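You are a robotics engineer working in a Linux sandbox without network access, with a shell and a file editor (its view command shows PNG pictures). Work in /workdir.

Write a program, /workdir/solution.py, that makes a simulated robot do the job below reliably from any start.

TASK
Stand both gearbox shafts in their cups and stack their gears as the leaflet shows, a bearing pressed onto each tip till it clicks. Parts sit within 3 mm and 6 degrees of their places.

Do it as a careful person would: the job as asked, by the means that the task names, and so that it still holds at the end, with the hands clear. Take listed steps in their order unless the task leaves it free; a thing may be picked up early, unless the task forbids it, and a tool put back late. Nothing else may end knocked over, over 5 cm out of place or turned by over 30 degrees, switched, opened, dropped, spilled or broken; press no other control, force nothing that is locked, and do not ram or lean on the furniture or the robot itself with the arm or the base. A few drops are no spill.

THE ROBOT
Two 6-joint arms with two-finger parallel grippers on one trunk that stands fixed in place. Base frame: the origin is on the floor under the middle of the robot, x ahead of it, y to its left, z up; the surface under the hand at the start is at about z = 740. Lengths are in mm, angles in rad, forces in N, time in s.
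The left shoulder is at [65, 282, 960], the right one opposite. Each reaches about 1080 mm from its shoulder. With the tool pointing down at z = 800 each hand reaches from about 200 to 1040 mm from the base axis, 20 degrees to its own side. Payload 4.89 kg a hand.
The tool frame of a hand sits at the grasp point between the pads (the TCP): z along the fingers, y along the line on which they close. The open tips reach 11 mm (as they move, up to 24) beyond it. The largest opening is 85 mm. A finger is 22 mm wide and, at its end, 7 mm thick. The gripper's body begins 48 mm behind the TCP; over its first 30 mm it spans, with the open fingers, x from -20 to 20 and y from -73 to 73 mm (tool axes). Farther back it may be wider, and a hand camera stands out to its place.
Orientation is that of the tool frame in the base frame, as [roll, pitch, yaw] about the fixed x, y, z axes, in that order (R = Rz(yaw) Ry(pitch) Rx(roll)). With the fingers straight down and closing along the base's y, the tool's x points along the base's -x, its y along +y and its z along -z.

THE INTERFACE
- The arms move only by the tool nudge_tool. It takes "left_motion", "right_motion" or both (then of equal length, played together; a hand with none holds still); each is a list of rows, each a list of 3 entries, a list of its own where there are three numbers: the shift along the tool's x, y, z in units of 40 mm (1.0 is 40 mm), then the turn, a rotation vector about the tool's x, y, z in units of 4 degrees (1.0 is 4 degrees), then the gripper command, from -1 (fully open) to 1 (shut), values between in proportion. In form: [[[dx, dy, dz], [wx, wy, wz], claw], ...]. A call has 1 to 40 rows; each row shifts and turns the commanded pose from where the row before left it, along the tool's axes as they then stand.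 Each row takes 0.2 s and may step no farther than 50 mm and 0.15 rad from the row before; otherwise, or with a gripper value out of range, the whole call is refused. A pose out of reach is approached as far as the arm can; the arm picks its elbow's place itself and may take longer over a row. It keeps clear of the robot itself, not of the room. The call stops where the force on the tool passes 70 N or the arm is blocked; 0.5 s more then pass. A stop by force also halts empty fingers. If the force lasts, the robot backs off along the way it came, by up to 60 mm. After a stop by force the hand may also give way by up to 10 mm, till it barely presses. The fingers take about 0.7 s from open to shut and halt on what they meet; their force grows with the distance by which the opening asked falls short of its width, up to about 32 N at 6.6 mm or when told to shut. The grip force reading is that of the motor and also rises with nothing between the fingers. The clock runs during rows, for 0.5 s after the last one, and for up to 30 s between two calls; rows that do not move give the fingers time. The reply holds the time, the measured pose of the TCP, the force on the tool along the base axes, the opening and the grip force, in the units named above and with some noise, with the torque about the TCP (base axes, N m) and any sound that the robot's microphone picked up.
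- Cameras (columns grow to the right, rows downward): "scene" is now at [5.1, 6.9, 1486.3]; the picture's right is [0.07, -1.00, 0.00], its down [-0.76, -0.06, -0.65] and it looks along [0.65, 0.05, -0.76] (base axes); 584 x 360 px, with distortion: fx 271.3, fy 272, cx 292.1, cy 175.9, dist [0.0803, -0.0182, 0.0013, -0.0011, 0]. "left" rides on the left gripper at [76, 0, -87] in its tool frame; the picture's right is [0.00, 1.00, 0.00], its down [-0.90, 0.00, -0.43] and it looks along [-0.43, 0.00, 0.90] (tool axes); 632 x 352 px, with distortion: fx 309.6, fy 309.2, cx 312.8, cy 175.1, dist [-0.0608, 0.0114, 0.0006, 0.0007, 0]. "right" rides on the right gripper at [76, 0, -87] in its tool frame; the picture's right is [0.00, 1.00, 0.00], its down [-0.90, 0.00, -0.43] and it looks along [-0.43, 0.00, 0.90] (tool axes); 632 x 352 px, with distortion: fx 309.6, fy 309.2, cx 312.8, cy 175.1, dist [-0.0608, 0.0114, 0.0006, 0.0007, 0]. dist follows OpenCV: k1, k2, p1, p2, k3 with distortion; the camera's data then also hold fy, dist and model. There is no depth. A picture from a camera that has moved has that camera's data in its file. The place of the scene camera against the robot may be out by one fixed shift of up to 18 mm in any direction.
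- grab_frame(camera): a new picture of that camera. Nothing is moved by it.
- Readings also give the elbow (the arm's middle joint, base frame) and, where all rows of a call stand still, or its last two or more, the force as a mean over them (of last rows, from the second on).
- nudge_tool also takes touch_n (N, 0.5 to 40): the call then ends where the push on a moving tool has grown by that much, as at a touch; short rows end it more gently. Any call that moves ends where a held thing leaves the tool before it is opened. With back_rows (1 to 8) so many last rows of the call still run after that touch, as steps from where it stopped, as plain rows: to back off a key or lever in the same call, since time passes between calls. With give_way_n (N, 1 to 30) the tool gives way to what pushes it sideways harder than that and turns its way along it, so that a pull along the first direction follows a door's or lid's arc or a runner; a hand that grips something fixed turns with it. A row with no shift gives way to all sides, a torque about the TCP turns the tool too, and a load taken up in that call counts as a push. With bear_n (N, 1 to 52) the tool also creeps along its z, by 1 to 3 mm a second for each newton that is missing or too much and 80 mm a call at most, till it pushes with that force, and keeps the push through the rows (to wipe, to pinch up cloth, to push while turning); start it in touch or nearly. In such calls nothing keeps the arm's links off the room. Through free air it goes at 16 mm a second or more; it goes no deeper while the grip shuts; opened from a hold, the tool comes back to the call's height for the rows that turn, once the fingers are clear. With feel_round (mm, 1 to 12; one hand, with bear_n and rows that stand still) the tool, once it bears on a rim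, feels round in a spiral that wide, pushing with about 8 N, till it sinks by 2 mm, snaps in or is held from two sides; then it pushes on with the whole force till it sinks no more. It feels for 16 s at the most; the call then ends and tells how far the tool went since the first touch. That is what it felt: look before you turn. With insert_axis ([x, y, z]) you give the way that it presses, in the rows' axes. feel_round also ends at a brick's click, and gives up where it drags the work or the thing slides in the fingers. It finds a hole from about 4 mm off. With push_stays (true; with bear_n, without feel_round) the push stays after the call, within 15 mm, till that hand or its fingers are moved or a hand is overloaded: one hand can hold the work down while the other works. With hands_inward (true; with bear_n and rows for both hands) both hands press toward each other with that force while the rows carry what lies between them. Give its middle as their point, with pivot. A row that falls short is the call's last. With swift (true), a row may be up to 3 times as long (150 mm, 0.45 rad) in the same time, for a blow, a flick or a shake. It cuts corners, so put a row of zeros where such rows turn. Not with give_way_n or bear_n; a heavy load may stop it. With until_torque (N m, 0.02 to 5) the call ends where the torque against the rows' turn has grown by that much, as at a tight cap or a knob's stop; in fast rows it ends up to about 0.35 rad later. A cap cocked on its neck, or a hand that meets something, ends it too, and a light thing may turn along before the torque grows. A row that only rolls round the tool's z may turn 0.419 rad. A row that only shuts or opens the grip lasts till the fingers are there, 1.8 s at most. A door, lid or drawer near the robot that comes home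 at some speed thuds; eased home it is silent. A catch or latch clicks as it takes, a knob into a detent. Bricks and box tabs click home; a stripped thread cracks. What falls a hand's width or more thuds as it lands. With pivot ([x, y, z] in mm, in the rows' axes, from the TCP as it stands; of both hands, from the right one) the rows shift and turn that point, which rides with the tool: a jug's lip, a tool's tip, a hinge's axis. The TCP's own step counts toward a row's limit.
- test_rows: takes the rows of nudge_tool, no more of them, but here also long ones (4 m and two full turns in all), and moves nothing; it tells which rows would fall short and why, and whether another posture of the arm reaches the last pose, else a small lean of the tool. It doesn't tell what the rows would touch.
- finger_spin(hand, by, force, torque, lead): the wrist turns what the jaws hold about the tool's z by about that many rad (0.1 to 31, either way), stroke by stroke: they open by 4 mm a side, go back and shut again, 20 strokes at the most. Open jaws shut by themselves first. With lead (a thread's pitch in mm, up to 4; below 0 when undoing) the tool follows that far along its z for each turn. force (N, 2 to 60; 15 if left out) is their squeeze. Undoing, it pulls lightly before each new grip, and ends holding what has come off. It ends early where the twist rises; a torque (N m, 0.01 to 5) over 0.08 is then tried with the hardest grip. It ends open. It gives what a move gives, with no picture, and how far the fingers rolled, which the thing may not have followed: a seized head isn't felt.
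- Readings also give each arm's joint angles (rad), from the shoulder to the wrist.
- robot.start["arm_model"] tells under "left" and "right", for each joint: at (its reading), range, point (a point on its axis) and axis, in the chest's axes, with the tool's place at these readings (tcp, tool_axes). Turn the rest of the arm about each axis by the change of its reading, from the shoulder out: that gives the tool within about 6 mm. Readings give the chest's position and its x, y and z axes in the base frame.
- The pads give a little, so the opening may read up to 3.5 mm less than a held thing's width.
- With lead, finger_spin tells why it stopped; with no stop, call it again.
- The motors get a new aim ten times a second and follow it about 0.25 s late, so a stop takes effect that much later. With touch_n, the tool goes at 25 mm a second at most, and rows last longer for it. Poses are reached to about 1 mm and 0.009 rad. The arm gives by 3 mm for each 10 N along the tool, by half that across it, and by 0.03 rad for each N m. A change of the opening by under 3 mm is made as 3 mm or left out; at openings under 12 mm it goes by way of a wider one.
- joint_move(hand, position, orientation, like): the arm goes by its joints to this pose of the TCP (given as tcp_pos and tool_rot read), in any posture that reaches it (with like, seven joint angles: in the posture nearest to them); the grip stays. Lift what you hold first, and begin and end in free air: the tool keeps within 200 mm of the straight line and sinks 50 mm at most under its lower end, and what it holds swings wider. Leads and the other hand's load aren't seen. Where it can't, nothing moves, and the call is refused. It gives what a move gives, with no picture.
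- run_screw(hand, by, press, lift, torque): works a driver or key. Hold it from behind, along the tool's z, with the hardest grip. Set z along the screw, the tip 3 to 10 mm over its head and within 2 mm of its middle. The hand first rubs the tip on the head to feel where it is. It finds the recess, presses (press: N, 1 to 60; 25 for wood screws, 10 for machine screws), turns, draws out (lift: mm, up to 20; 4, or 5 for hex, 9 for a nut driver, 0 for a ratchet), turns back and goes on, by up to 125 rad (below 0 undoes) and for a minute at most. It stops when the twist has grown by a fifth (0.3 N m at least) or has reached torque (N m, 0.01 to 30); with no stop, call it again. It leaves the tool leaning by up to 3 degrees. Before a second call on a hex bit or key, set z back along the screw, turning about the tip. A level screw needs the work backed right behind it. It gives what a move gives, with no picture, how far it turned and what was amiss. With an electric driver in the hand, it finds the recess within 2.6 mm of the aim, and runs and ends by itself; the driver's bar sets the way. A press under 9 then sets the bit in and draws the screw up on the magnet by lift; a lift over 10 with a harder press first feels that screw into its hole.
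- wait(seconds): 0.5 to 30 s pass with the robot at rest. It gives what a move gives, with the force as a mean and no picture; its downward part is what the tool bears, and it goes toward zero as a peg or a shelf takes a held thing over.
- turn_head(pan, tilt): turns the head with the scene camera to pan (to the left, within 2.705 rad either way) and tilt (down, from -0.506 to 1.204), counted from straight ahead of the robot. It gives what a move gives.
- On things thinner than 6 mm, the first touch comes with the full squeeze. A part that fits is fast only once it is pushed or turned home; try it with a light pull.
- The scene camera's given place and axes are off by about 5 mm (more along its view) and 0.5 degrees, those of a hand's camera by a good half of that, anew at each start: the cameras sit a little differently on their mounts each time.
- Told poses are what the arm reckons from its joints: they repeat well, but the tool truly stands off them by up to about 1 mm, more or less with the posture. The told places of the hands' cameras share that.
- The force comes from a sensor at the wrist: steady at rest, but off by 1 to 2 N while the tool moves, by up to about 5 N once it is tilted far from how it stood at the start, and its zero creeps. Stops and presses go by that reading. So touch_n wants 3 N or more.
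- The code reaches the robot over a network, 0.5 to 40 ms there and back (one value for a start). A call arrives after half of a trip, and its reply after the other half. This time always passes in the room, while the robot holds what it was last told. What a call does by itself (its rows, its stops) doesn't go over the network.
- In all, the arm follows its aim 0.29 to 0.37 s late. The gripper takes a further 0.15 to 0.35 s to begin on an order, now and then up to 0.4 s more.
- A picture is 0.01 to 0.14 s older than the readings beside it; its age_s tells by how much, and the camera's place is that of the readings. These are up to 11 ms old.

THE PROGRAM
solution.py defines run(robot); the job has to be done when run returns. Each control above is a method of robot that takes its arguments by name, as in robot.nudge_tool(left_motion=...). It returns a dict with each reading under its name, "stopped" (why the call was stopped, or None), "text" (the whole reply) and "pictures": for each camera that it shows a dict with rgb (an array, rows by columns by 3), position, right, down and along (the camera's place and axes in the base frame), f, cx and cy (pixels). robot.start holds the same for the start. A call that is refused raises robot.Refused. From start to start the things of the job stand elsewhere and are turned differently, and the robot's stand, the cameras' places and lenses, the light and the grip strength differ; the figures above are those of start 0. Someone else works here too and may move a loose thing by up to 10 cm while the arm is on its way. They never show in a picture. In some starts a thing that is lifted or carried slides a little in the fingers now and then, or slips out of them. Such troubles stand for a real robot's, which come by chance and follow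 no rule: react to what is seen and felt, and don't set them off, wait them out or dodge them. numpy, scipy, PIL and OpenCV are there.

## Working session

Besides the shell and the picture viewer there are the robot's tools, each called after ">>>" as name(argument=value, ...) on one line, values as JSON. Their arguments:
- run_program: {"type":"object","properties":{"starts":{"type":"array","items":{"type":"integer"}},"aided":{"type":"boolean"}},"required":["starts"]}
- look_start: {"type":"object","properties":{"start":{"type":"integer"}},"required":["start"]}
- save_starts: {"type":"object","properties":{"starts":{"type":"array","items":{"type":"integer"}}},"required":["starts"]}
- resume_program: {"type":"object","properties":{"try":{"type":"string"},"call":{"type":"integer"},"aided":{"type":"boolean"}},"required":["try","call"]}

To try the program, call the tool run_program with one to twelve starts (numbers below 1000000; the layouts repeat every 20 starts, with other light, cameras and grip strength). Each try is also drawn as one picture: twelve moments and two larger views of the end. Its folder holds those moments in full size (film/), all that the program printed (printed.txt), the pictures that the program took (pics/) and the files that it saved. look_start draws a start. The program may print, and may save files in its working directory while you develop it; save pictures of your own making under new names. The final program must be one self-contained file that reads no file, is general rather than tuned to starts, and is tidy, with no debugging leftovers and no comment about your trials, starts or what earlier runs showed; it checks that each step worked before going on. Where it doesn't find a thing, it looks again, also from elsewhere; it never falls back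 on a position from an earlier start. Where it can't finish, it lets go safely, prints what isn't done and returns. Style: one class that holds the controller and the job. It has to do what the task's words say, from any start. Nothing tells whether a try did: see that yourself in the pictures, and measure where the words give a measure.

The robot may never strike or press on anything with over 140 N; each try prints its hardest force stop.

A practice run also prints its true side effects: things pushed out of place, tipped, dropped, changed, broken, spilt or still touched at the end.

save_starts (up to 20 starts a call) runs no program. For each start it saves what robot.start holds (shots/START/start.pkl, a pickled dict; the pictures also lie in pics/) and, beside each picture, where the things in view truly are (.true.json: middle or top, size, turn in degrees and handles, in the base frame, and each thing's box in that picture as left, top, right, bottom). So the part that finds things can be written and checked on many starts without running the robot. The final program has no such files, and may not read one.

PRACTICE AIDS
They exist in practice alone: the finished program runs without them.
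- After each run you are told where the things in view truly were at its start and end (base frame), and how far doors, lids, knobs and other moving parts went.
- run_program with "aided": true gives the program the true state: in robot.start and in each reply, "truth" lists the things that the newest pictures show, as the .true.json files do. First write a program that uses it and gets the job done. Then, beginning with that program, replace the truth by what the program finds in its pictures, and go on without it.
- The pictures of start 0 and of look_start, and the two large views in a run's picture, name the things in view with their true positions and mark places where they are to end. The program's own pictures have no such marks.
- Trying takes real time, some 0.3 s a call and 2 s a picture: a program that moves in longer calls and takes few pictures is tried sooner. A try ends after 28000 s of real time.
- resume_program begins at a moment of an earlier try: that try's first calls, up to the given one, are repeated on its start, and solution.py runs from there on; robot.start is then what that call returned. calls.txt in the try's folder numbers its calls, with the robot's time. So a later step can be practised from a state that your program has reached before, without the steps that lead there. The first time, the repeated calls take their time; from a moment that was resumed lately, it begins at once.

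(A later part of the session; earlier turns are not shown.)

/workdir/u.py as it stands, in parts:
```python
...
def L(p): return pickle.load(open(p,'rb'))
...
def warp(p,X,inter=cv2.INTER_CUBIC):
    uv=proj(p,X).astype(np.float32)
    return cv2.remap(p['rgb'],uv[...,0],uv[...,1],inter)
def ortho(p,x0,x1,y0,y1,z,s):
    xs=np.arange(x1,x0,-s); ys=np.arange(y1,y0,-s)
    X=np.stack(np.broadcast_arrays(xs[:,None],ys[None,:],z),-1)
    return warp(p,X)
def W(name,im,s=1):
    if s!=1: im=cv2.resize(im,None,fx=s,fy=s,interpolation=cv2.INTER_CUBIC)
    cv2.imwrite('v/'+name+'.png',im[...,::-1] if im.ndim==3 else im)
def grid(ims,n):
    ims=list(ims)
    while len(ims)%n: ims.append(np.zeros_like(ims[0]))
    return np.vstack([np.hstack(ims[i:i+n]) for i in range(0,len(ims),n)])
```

View /workdir/v/a.png

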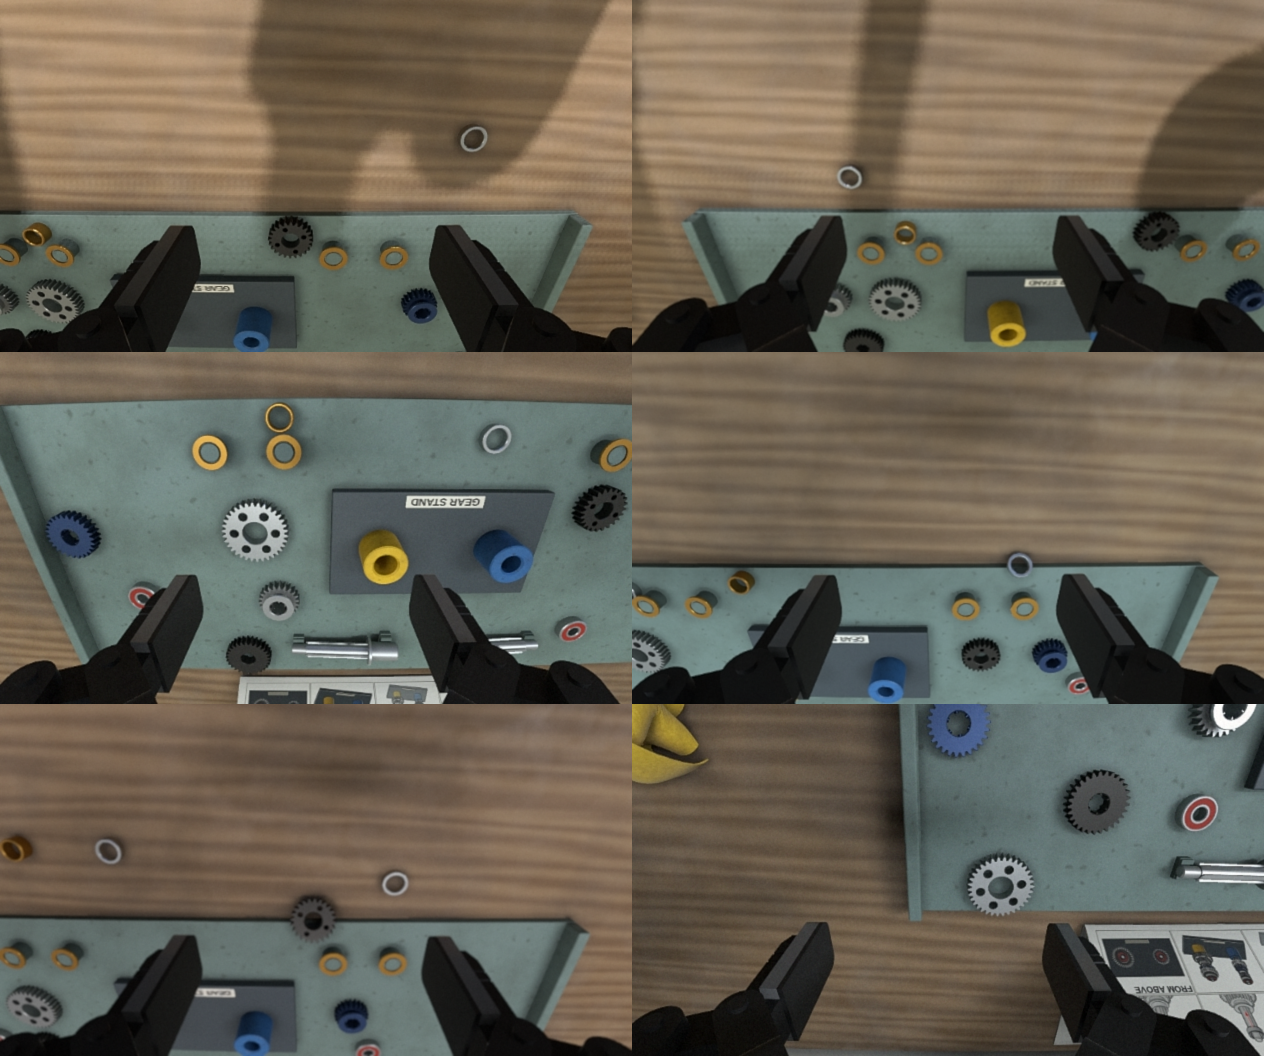

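```bash
cd /workdir
python3 - <<'E'
from u import *
from scipy.spatial.transform import Rotation as Rot
for s,i,n in ((1,3,'necked'),(4,5,'small'),(16,3,'necked')):
    print([( [t['centre'] for t in L(f'runs/015_start{s}/{i:02d}_{k}.pkl')['truth'] if n in t['name']][0]) for k in 'abg'])
C0=Rot.from_euler('xyz',[-25.5,0,90],degrees=True).as_matrix()
def fix(p,v=np.array([2.49,-0.41,-1.45,-0.06,0.03,-0.06])):
    q=dict(p); q['position']=p['tcp']+p['R']@(v[:3]+[76,0,-87]); C=p['R']@C0@Rot.from_rotvec(v[3:6]/100).as_matrix()
    q['right'],q['down'],q['along']=C.T; return q
P=[fix(L(f'runs/004_start0/p{i:03d}.pkl')) for i in range(24)]
def o(i,x,y,z,r=32,s=.2): return ortho(P[i],x-r,x+r,y-r,y+r,z,s)
ims=[o(9,620,-140,761),o(9,620,-225,769),o(13,586,180,761),o(14,620,270,769),o(14,620,345,761),o(15,477,453,748),o(22,676,216,759),o(19,681,-299,761),o(19,763,-226,761),o(13,545,230,765),o(12,635,85,793),o(12,635,-25,793)]
# side views in the plane through the axis
def sv(i,x,y,r=32,s=.2):
    zs=np.arange(760+r,760-r,-s); ys=np.arange(y+r,y-r,-s)
    return warp(P[i],np.stack(np.broadcast_arrays(x,ys[None,:],zs[:,None]),-1))
ims+=[sv(22,620,270),sv(16,545,230),sv(18,620,-225)]
W('a',grid(ims,5))
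for nm,i,x,y,R in (('ld',9,620,-140,30.5),('sn',9,620,-225,21),('dr',13,586,180,22),('bn',14,620,270,19.3),('sm',14,620,345,16),('pl',19,681,-299,23.5),('lp',19,763,-226,26)):
    th=np.linspace(0,2*np.pi,720,endpoint=False); rs=np.arange(R-6,R+1.1,.5)
    im=warp(P[i],np.stack(np.broadcast_arrays(x+rs[:,None]*np.cos(th),y+rs[:,None]*np.sin(th),761),-1)).astype(float)
    F=np.abs(np.fft.rfft(im,axis=1)).sum(2)/360; N=F[8,10:60].argmax()+10
    print(nm,N,R,np.round(F[:,N]).astype(int))
W('b',np.vstack([ortho(P[23],480,840,-420,480,749,.6),ortho(P[12],570,700,-120,180,761,.2)]))
E
```

```text
[[720.0, 220.0, 759.0], [756.0, 260.0, 759.0], [757.0, 260.0, 759.0]]
[[620.0, 295.0, 755.0], [620.0, 295.0, 755.0], [698.0, 265.0, 755.0]]
[[605.0, 69.0, 759.0], [605.0, 69.0, 759.0], [605.0, 69.0, 759.0]]
ld 34 30.5 [  1   1   1   4  19 128 229 256 253 240 214 145  44   2   2]
sn 24 21 [  4   3   4   6  13  37  87 121 135 141 135 120  81  45  24]
dr 24 22 [11  8  0  2  5 37 62 61 50 36 19 14 21  5  1]
bn 21 19.3 [ 0  0  0  1  3 12 28 42 49 43 22 13 11  5  2]
sm 17 16 [  0   0   0   0   5 121 268 306 315 312 292 229  79  12   9]
pl 25 23.5 [ 0  0  1  2  1 19 40 52 58 63 66 59 37 11  2]
lp 28 26 [ 0  1  1  4 12 25 40 52 62 69 70 63 47 26 10]
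```

View /workdir/v/a.png

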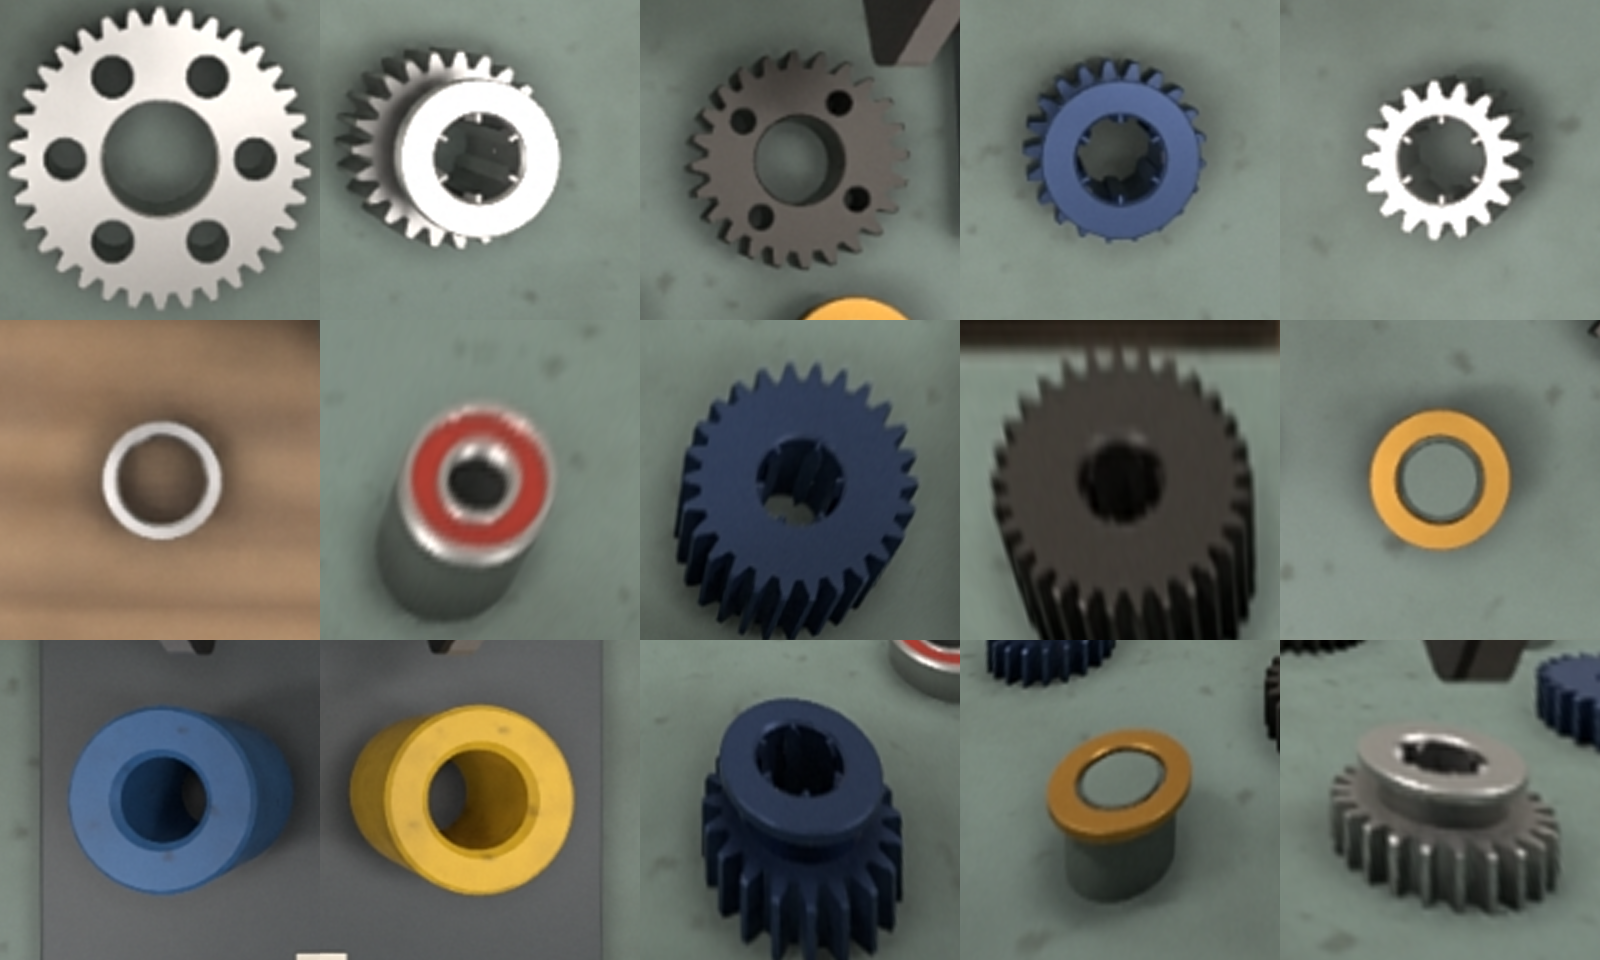

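View /workdir/v/b.png

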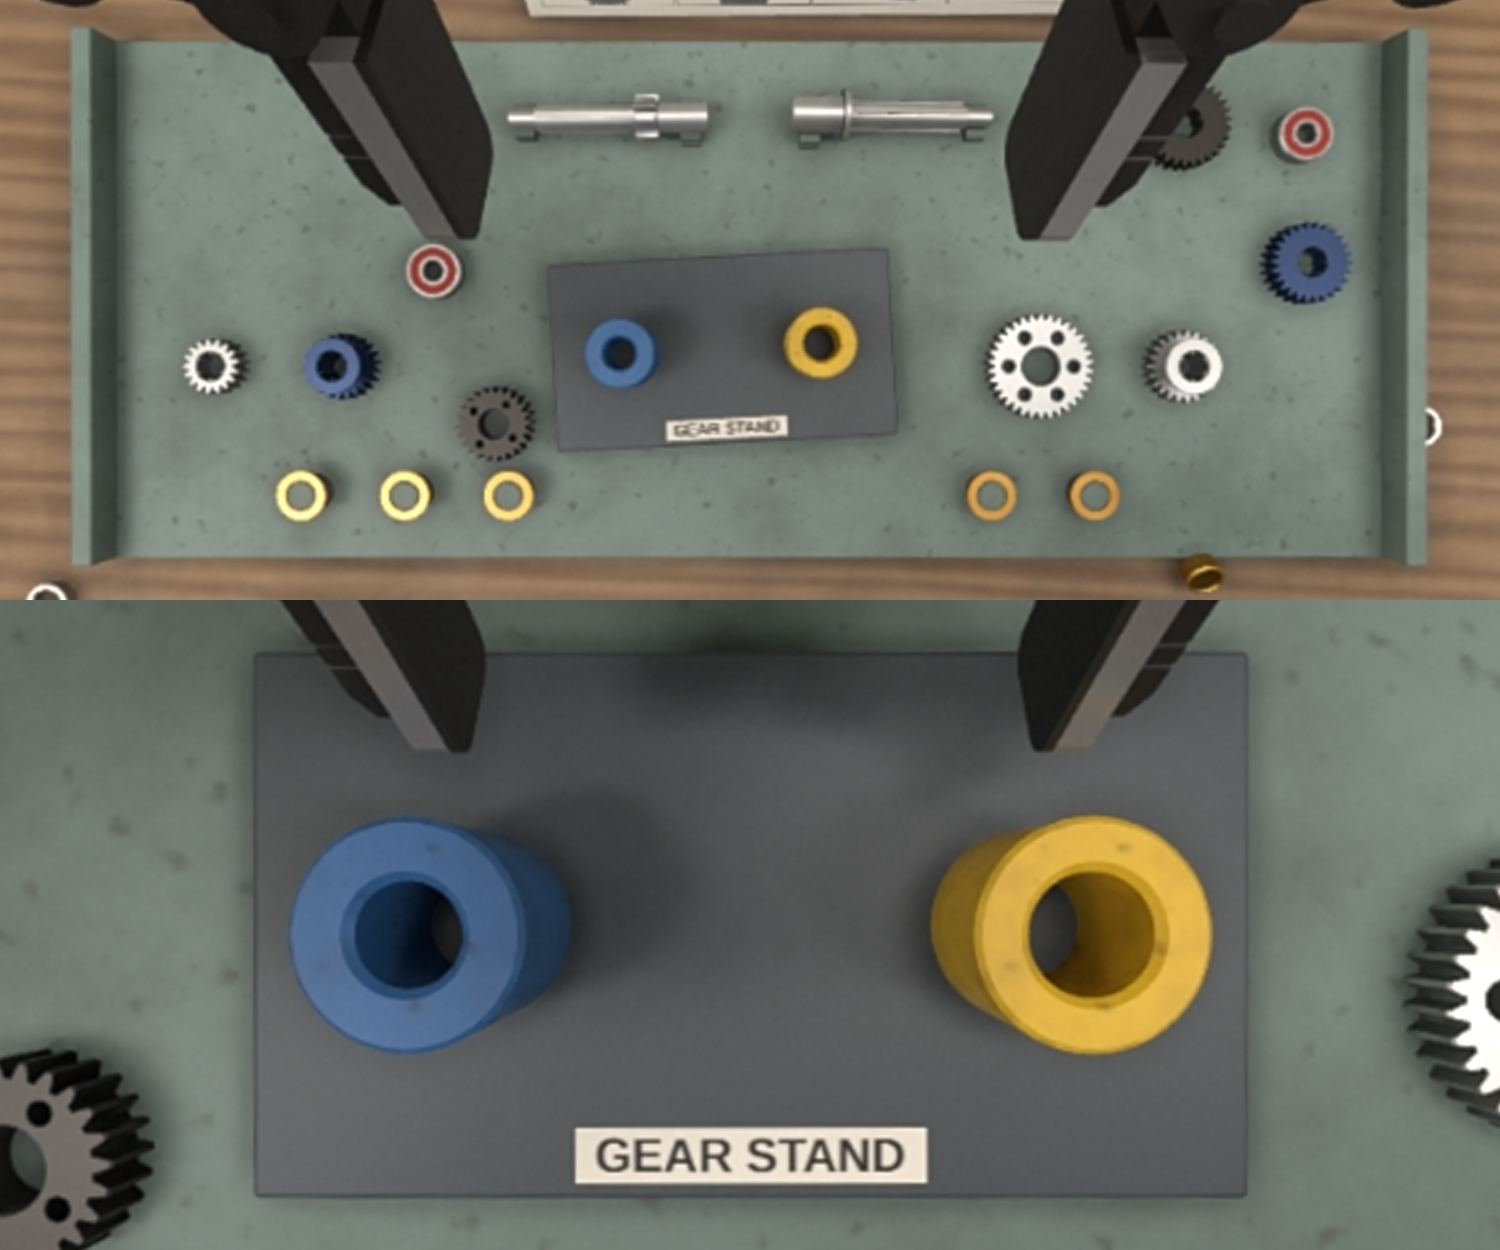

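```bash
cd /workdir; ls; cat base.py base2.py u.py
```

```text
base.py
base2.py
cal1.py
dump.py
e1.py
e10.py
e11.py
e2.py
e3.py
e4.py
e5.py
e6.py
e7.py
e8.py
e9.py
pics
runs
shots
solution.py
start0
u.py
v
import numpy as np, cv2, pickle
from scipy.spatial.transform import Rotation as Rot

DOWN = np.diag([-1.0, 1.0, -1.0])
def rz(a): return Rot.from_euler('z', a, degrees=True).as_matrix()
def ry(a): return Rot.from_euler('y', a, degrees=True).as_matrix()
def rx(a): return Rot.from_euler('x', a, degrees=True).as_matrix()

class Dev:
    def __init__(s, robot):
        s.r = robot; s.last = robot.start; s.claw = {'left': -1.0, 'right': -1.0}; s.n = 0
        for h in s.claw:
            if s.last[h+'_grip_force'] > 8: s.claw[h] = 1.0
            else: s.claw[h] = float(np.clip(1 - 2*s.last[h+'_grip_width']/85, -1, 1))
    def pose(s, h):
        return np.array(s.last[h+'_tcp_pos'], float), Rot.from_euler('xyz', s.last[h+'_tool_rot']).as_matrix()
    def rows(s, h, p, R, step=45., turn=0.13, claw=None, frm=None):
        p0, R0 = frm or s.pose(h)
        R = R0 if R is None else R
        p = np.array(p, float)
        rv = Rot.from_matrix(R0.T @ R).as_rotvec()
        n = max(1, int(np.ceil(max(np.linalg.norm(p-p0)/step, np.linalg.norm(rv)/turn))))
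        out = []
        for i in range(n):
            Ri = R0 @ Rot.from_rotvec(rv*i/n).as_matrix()
            out.append([(Ri.T@(p-p0)/n/40).tolist(), (np.degrees(rv/n)/4).tolist(), s.claw[h] if claw is None else claw])
        return out
    def nudge(s, h, rows, **k):
        for i in range(0, len(rows), 40):
            s.last = s.r.nudge_tool(**{h+'_motion': rows[i:i+40]}, **k)
            if s.last['stopped']: break
        return s.last
    def still(s, h, n): return [[[0,0,0],[0,0,0],s.claw[h]]]*n
    def move(s, h, p, R=None, step=45., turn=0.13, hold=0, **k):
        r = s.nudge(h, s.rows(h, p, R, step, turn)+s.still(h, hold), **k)
        s.show(h, 'move %s' % np.round(p,1))
        return r
    def grip(s, h, w, n=1):
        s.claw[h] = float(np.clip(1-2*w/85, -1, 1))
        r = s.nudge(h, s.still(h, n)); s.show(h, 'grip %s' % w); return r
    def show(s, h, tag):
        r = s.last
        print(tag, '| t', r['t'], r[h+'_tcp_pos'], r[h+'_tool_rot'], 'F', r[h+'_wrist_force'], 'T', r[h+'_torque'], 'w', r[h+'_grip_width'], r[h+'_grip_force'], 'STOP' if r['stopped'] else '', r['stopped'] or '', r.get(h+'_mean force',''), [(k, v) for k, v in r.items() if k not in s.r.start and k != 'truth' and 'mean force' not in k and 'joints allow' not in k] or '')
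    def pic(s, cam, name=None):
        r = s.r.grab_frame(camera=cam)
        p = dict(r['pictures'][cam]); p['cam'] = cam
        if cam != 'scene':
            p['tcp'], p['R'] = s.pose(cam); p['w'] = s.last[cam+'_grip_width']
        p['truth'] = r.get('truth')
        pickle.dump(p, open('%s.pkl' % (name or 'p%03d' % s.n), 'wb')); s.n += 1
        return p
    def camto(s, h, c, R, **k):
        return s.move(h, np.array(c, float) - R @ np.array([76, 0, -87.]), R, **k)
def ori(yaw, tilt=0.): return rz(yaw) @ ry(tilt) @ DOWN
def reach(w): return 24.3-57.15+np.sqrt(57.15**2-(w/2-5.5)**2)
class Dev2(Dev):
    def __init__(s, robot):
        Dev.__init__(s, robot); s.aim = {h: s.pose(h) for h in s.claw}; s.quiet=False
    def show(s, h, tag):
        r = s.last
        ex=[(k, v) for k, v in r.items() if not k.startswith(('left_','right_','chest','head','stopped')) and k not in ('truth','text','t','stopped','pictures') and 'joints allow' not in k]
        print(tag, '|', r[h+'_tcp_pos'], 'F', r.get(h+'_mean force',r[h+'_wrist_force']), 'w', r[h+'_grip_width'], r[h+'_grip_force'], (r['stopped'] or '').split('):')[-1][:40], ex or '')
    def go(s, h, p, R=None, step=40., turn=0.12, hold=0, tag=None, **k):
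        R = s.aim[h][1] if R is None else R
        r = s.nudge(h, s.rows(h, p, R, step, turn, frm=s.aim[h])+s.still(h, hold), **k)
        p0=s.aim[h][0]; s.aim[h] = (np.array(p,float), R)
        if r['stopped'] and "row's line" in r['stopped'] and np.linalg.norm(p-p0)>.1:
            u=(p-p0)/np.linalg.norm(p-p0); s.aim[h]=(p0+u*((s.pose(h)[0]-p0)@u),R)
        elif r['stopped'] or 'bear_n' in k or 'give_way_n' in k or 'out of reach' in r['text']: s.aim[h] = s.pose(h); tag = tag or 'odd'
        if tag: s.show(h, '%s %s' % (tag, np.round(p,1)))
        return r
    def by(s, h, d, **k): return s.go(h, s.aim[h][0]+d, **k)
    def things(s, name): return [(t['centre'],t['yaw'],t['tilt']) for t in s.last['truth'] if name in t['name']]
import numpy as np, cv2, pickle
def L(p): return pickle.load(open(p,'rb'))
def proj(p,X):
    X=np.asarray(X,float); d=X-p['position']
    z=d@p['along']; x=d@p['right']/z; y=d@p['down']/z
    k1,k2,p1,p2,k3=p['dist']; r=x*x+y*y; s=1+k1*r+k2*r*r+k3*r**3
    u=x*s+2*p1*x*y+p2*(r+2*x*x); v=y*s+p1*(r+2*y*y)+2*p2*x*y
    return np.stack([p['f']*u+p['cx'],p['fy']*v+p['cy']],-1)
def ray(p,uv):
    K=np.array([[p['f'],0,p['cx']],[0,p['fy'],p['cy']],[0,0,1]])
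    n=cv2.undistortPoints(np.array(uv,float).reshape(-1,1,2),K,np.array(p['dist'])).reshape(-1,2)
    return n[:,:1]*p['right']+n[:,1:]*p['down']+p['along']
def onz(p,uv,z):
    r=ray(p,uv); return p['position']+r*((z-p['position'][2])/r[:,2:])
def warp(p,X,inter=cv2.INTER_CUBIC):
    uv=proj(p,X).astype(np.float32)
    return cv2.remap(p['rgb'],uv[...,0],uv[...,1],inter)
def ortho(p,x0,x1,y0,y1,z,s):
    xs=np.arange(x1,x0,-s); ys=np.arange(y1,y0,-s)
    X=np.stack(np.broadcast_arrays(xs[:,None],ys[None,:],z),-1)
    return warp(p,X)
def W(name,im,s=1):
    if s!=1: im=cv2.resize(im,None,fx=s,fy=s,interpolation=cv2.INTER_CUBIC)
    cv2.imwrite('v/'+name+'.png',im[...,::-1] if im.ndim==3 else im)
def grid(ims,n):
    ims=list(ims)
    while len(ims)%n: ims.append(np.zeros_like(ims[0]))
    return np.vstack([np.hstack(ims[i:i+n]) for i in range(0,len(ims),n)])
```

```bash
cd /workdir; cat e11.py cal1.py dump.py; ls runs; ls runs/015_start1 | head -150 | tr '\n' ' '; du -sh runs; df -h . | tail -1
```

```text
def run(robot):
    d = Dev2(robot); d.show=lambda *a:None
    T=robot.start['truth']; ws=[t['centre'] for t in T if 'washer' in t['name']]
    o=np.array([ws[0][0]+90,max(w[1] for w in ws)-260,0.])
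    SG={'left':1,'right':-1}
    def park(h): d.go(h,np.r_[d.aim[h][0][:2],960]); d.go(h,[450,SG[h]*480,1000],DOWN)
    def pic(h,name):
        p=d.pic(h,name)
    def grip(h,w):
        d.claw[h]=1-2*w/85; d.nudge(h,d.still(h,1))
    def near(name,c):
        c_=[t for t in d.last['truth'] if t['name']==name]
        if not c_: return None
        t=min(c_,key=lambda t:np.linalg.norm(np.array(t['centre'])-c)); return t
    _n=d.nudge
    def nudge(h,rows,**k):
        r=_n(h,rows,**k)
        if r.get('heard') or (r['stopped'] and 'changed by' not in r['stopped']): print('   !',r['t'],r.get('heard'),r['stopped'],r[h+'_tcp_pos'])
        return r
    d.nudge=nudge
    for h in SG: park(h)
    for h in SG:
        for i,(x,y) in enumerate(((-225,360),(-65,360),(95,360),(95,120),(-65,120),(-225,120))):
            d.go(h,o+[x,SG[h]*y,925],DOWN,hold=1); pic(h,'sv_%s%d'%(h,i))
        for i,(yaw,z,x) in enumerate(((0,850,0),(0,930,40),(80,860,0),(-80,860,0),(-140*SG[h],850,0))):
            if i==4: d.go(h,o+[x,0,z],ori(-60*SG[h]))
            d.go(h,o+[x,0,z],ori(yaw),hold=1); pic(h,'cal_%s%d'%(h,i))
        d.go(h,o+[0,0,900],ori(-60*SG[h])); park(h)
    for h,name in (('left','pinion shaft'),('right','flanged shaft')):
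        sg=SG[h]; cup=o+[0,55*sg,793]; R=ori(sg*90,47); g=np.array([-3,0,16.5]); ax=np.array([0,sg*np.cos(.035),-np.sin(.035)])
        c=np.array(near(name,o)['centre']); n=name[:3]
        d.go(h,c+[0,0,90],DOWN,hold=1); pic(h,n+'_a'); d.claw[h]=1-2*36/85
        p=c+ax*5-R@g
        d.go(h,p+[0,0,60],R,hold=1); pic(h,n+'_b')
        if np.linalg.norm(near(name,o)['centre']-c)>2: print('MOVED',name,c,near(name,o)); return
        d.go(h,p,hold=1,touch_n=5); grip(h,0); pic(h,n+'_g'); d.by(h,[0,0,100]); R=ori(0,-45); p=cup+[0,0,64]-R@g
        d.go(h,p+[0,0,30],R); d.go(h,p+[0,0,6],hold=2); pic(h,n+'_t'); t=near(name,o)
        e=np.round(np.array(t['centre'])-cup-[0,0,65])
        if abs(e).max()>2 or t['tilt']>1: print('SLIP',name,e,t['tilt'])
        if abs(e).max()>20: return
        d.by(h,[-e[0],-e[1],0]); d.by(h,[0,0,-42],step=3,touch_n=9); z=near(name,o)['centre'][2]
        grip(h,40); d.by(h,[0,0,100]); park(h); print(n,z,near(name,o)['centre'][2],end='; ')
    def put(i,h,name,D,H,seat,cup,yaw=0):
        c_=[t for t in d.last['truth'] if t['name']==name and t['centre'][2]<780 and abs(t['size'][0]-D)<1.5]
        if not c_: print('no',name); return
        t=max(c_,key=lambda t:SG[h]*t['centre'][1]); c=np.array(t['centre']); n='%02d'%i
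        d.claw[h]=-1
        if abs(c[1]-o[1])>320: yaw=-80*SG[h]
        d.go(h,np.r_[c[:2],930],ori(yaw)); d.go(h,c+rz(yaw)@[30,45,80],hold=1); pic(h,n+'_a')
        t2=near(name,c)
        if np.linalg.norm(t2['centre']-c)>2: print('MOVED',name,c,t2); t=t2; c=np.array(t['centre'])
        R=ori(0,-t['tilt']) if t['tilt'] else ori(yaw)
        off=np.array([0,0,(2 if H>2 else -1.5)+reach(D)]); p=c-R@(off-[0,0,H/2])
        d.go(h,p-50*R[:,2],R,hold=1); pic(h,n+'_b'); grip(h,D+8); d.go(h,p,touch_n=5,hold=1); grip(h,0); pic(h,n+'_g')
        if abs(d.last[h+'_grip_width']-D)>2: print('BADGRIP',name,d.last[h+'_grip_width'],near(name,c))
        ex=(d.pose(h)[1].T@(c-d.pose(h)[0]))[0]
        d.go(h,np.r_[p[:2],930]); d.go(h,cup+[ex,0,110]+off,DOWN); d.go(h,cup+[ex,0,96]+off,hold=1); pic(h,n+'_t')
        t=near(name,cup+[0,0,100]); e=np.round(np.array(t['centre'])-cup-[0,0,96+H/2]) if t else np.ones(3)*99
        if abs(e).max()>1.5 or t['tilt']>2: print('SLIP',n,name,e,t and t['tilt'],d.last[h+'_grip_width'])
        if abs(e).max()>20: d.go(h,np.r_[cup[:2],930]); return
        if abs(e[0])>1: d.by(h,[-e[0],0,0])
        d.go(h,np.r_[d.aim[h][0][:2],max(seat+off[2]+2,836)],step=4,touch_n=4)
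        grip(h,D+9); d.go(h,np.r_[cup[:2],930])
    h='left'; cup=o+[0,55,793]
    for i,a in enumerate((('thrust washer',28,2,807),('drilled gear',44,12,809),('thrust washer',28,2,821),('necked gear',38,20,823),('shaft collar',24,8,843),('small gear',32,12,851),('thrust washer',28,2,863))): put(i,h,*a,cup)
    park(h); h='right'; cup=o+[0,-55,793]
    for i,a in enumerate((('gear bush',22,12,796),('large drilled gear',61,12,796),('thrust washer',28,2,808),('necked gear',42,20,810),('shaft collar',24,8,830),('plain gear',47,12,838),('large plain gear',52,12,850),('thrust washer',28,2,862),('shaft bearing',32,10,866))): put(i+7,h,*a,cup)
from u import *
from scipy.spatial.transform import Rotation as Rot
from scipy.optimize import least_squares
from scipy import ndimage as ni
def edge(p,c,r,span=4):
    c=np.array(c,float)
    for it in range(3):
        th=np.linspace(0,2*np.pi,72,endpoint=False); rs=r+np.arange(-span,span,.1)
        e=np.c_[np.cos(th),np.sin(th),0*th]
        X=c+rs[None,:,None]*e[:,None]
        im=warp(p,X).astype(float); o=im[...,0]-im[...,2]
        g=-ni.gaussian_filter1d(o,4,axis=1,order=1); k=g.argmax(1)
        ok=g.max(1)>0.5*np.median(g.max(1))
        A=np.c_[e[:,:2],np.ones(72)]
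        s=least_squares(lambda v:(A@v-(rs[k]-r))[ok],[0,0,0],loss='cauchy',f_scale=.2)
        c[:2]+=s.x[:2]; span=2
    return c,r+s.x[2],ok.mean(),np.std(s.fun)
obs=[]
P=[L(f'runs/005_start0/p{i:03d}.pkl') for i in range(7)]+[L(f'runs/004_start0/p{i:03d}.pkl') for i in (10,13,16,18)]
for i,p in enumerate(P):
    for y in (170,230,290,-110,-170):
        uv=proj(p,[545,y,765])
        if not(40<uv[0]<590 and 40<uv[1]<310): continue
        c,r,ok,sd=edge(p,[545,y,765],14)
        if ok>.95 and sd<.2: obs.append((p,np.array([545,y,765.]),proj(p,c),i)); print(i,y,np.round(c,2),round(r,2),ok,round(sd,2))
C0=Rot.from_euler('xyz',[-25.5,0,90],degrees=True).as_matrix()
for mode in ('cam','tcp'):
    def fix(p,v):
        if mode=='cam': C=np.c_[p['right'],p['down'],p['along']]; o=p['position']
        else: C=p['R']@C0; o=p['tcp']+p['R']@[76,0,-87]
        q=dict(p); q['position']=o+p['R']@v[:3]; C=C@Rot.from_rotvec(v[3:6]/100).as_matrix()
        q['right'],q['down'],q['along']=C.T; return q
    def res(v): return np.concatenate([(onz(fix(p,v),uv,765+v[8])[0]-X)[:2]-v[6:8] for p,X,uv,i in obs])
    s=least_squares(res,np.zeros(9),diff_step=None,x_scale=1,method='lm'); print(mode,np.round(s.x,2),np.std(s.fun)); print(np.round(s.fun.reshape(-1,2).T,2))
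W('a',grid([L(f'runs/005_start0/p{i:03d}.pkl')['rgb'] for i in (0,2,9,10)],2))
import json,sys
for s in map(int,sys.argv[1:]):
    seen={}
    for c in ['scene','left','right']:
        j=json.load(open(f'shots/{s}/pics/000_{c}.true.json'))
        for k in j:
            if k not in('time_s','things'): print(k,j[k])
        for t in j['things']:
            t.pop('box',0)
            seen[(t['name'],tuple(t.get('centre',t.get('top',[]))))]=t
    print('== start',s)
    for k in sorted(seen):
        t=seen[k]
        print('  ',' '.join(f'{v}' if a in('name','centre','size','yaw','tilt','foot_top_z') else f'{a}={v}' for a,v in t.items()).replace('.0',''))
002_start1
003_start0
004_start0
005_start0
006_start0
007_start0
008_start0
009_start0
010_start0
011_start0
012_start0
013_start0
014_start0
015_start1
015_start10
015_start13
015_start16
015_start18
015_start4
015_start6
015_start8
00_a.pkl 00_b.pkl 00_g.pkl 00_t.pkl 01_a.pkl 01_b.pkl 01_g.pkl 01_t.pkl 02_a.pkl 02_b.pkl 02_g.pkl 02_t.pkl 03_a.pkl 03_b.pkl 03_g.pkl 03_t.pkl 04_a.pkl 04_b.pkl 04_g.pkl 04_t.pkl 05_a.pkl 05_b.pkl 05_g.pkl 05_t.pkl 06_a.pkl 06_b.pkl 06_g.pkl 06_t.pkl 07_a.pkl 07_b.pkl 07_g.pkl 07_t.pkl 08_a.pkl 08_b.pkl 08_g.pkl 08_t.pkl 09_a.pkl 09_b.pkl 09_g.pkl 09_t.pkl 10_a.pkl 10_b.pkl 10_g.pkl 10_t.pkl 11_a.pkl 11_b.pkl 11_g.pkl 11_t.pkl 12_a.pkl 12_b.pkl 12_g.pkl 12_t.pkl 13_a.pkl 13_b.pkl 13_g.pkl 13_t.pkl cal_left0.pkl cal_left1.pkl cal_left2.pkl cal_left3.pkl cal_left4.pkl cal_right0.pkl cal_right1.pkl cal_right2.pkl cal_right3.pkl cal_right4.pkl calls.txt film film.png fla_a.pkl fla_b.pkl fla_g.pkl fla_t.pkl pics pin_a.pkl pin_b.pkl pin_g.pkl pin_t.pkl printed.txt solution.py sv_left0.pkl sv_left1.pkl sv_left2.pkl sv_left3.pkl sv_left4.pkl sv_left5.pkl sv_right0.pkl sv_right1.pkl sv_right2.pkl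 sv_right3.pkl sv_right4.pkl sv_right5.pkl 867M	runs
/dev/vda        252G  2.3G   79G   3% /
```

```bash
cd /workdir; python dump.py 1; cat > t.py <<'E'
from u import *
W('a',grid([L(f'runs/015_start1/sv_{h}{i}.pkl')['rgb'] for h in ('left','right') for i in range(6)],3))
s=L('shots/1/start.pkl'); print(s.keys()); print({k:v for k,v in s['pictures']['scene'].items() if k!='rgb'})
W('b',s['pictures']['scene']['rgb'],2)
E
python t.py
```

```text
== start 1
   drilled gear [689, 132, 755] [44, 44, 12] -170 0 [749, 761]
   flanged shaft [866, -102, 763] [30, 30, 118] 147 92 [745, 782]
   gear bush [517, -344, 746] [22, 22, 12] -40 0 [740, 752]
   large drilled gear [883, -325, 755] [61, 61, 12] -18 0 [749, 761]
   large plain gear [805, -250, 755] [52, 52, 12] -90 0 [749, 761]
   necked gear [720, 220, 759] [38, 38, 20] -90 0 [749, 769]
   necked gear [730, -167, 759] [42, 42, 20] 158 0 [749, 769]
   pinion shaft [864, 62, 762] [24, 24, 118] 160 92 [748, 777]
   plain gear [747, -367, 755] [47, 47, 12] 101 0 [749, 761]
   shaft collar [494, 140, 744] [24, 24, 8] -69 0 [740, 748]
   shaft collar [629, -88, 753] [24, 24, 8] -71 0 [749, 757]
   small gear [720, 295, 755] [32, 32, 12] -90 0 [749, 761]
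   thrust washer [645, -160, 764] [28, 28, 2] -90 0 [763, 765]
   thrust washer [645, 120, 764] [28, 28, 2] -90 0 [763, 765]
   thrust washer [645, 180, 764] [28, 28, 2] -90 0 [763, 765]
   thrust washer [645, 240, 764] [28, 28, 2] -90 0 [763, 765]
dict_keys(['stopped', 'text', 't', 'left_tcp_pos', 'left_tool_rot', 'left_wrist_force', 'left_torque', 'left_grip_width', 'left_grip_force', 'left_joint angles', 'left_elbow', 'right_tcp_pos', 'right_tool_rot', 'right_wrist_force', 'right_torque', 'right_grip_width', 'right_grip_force', 'right_joint angles', 'right_elbow', 'chest position', 'chest axes', 'head pan, tilt', 'pictures', 'arm_model'])
{'position': array([6.3000e+00, 7.0000e-01, 1.4876e+03]), 'right': array([ 0.0082, -1.    ,  0.    ]), 'down': array([-0.7525, -0.0062, -0.6586]), 'along': array([ 0.6586,  0.0054, -0.7525]), 'f': 236.2, 'cx': 292.1, 'cy': 175.9, 'fy': 236.8, 'dist': array([ 0.0803, -0.0182,  0.0013, -0.0011,  0.    ]), 'model': 'radial', 'age_s': 0.024}
```

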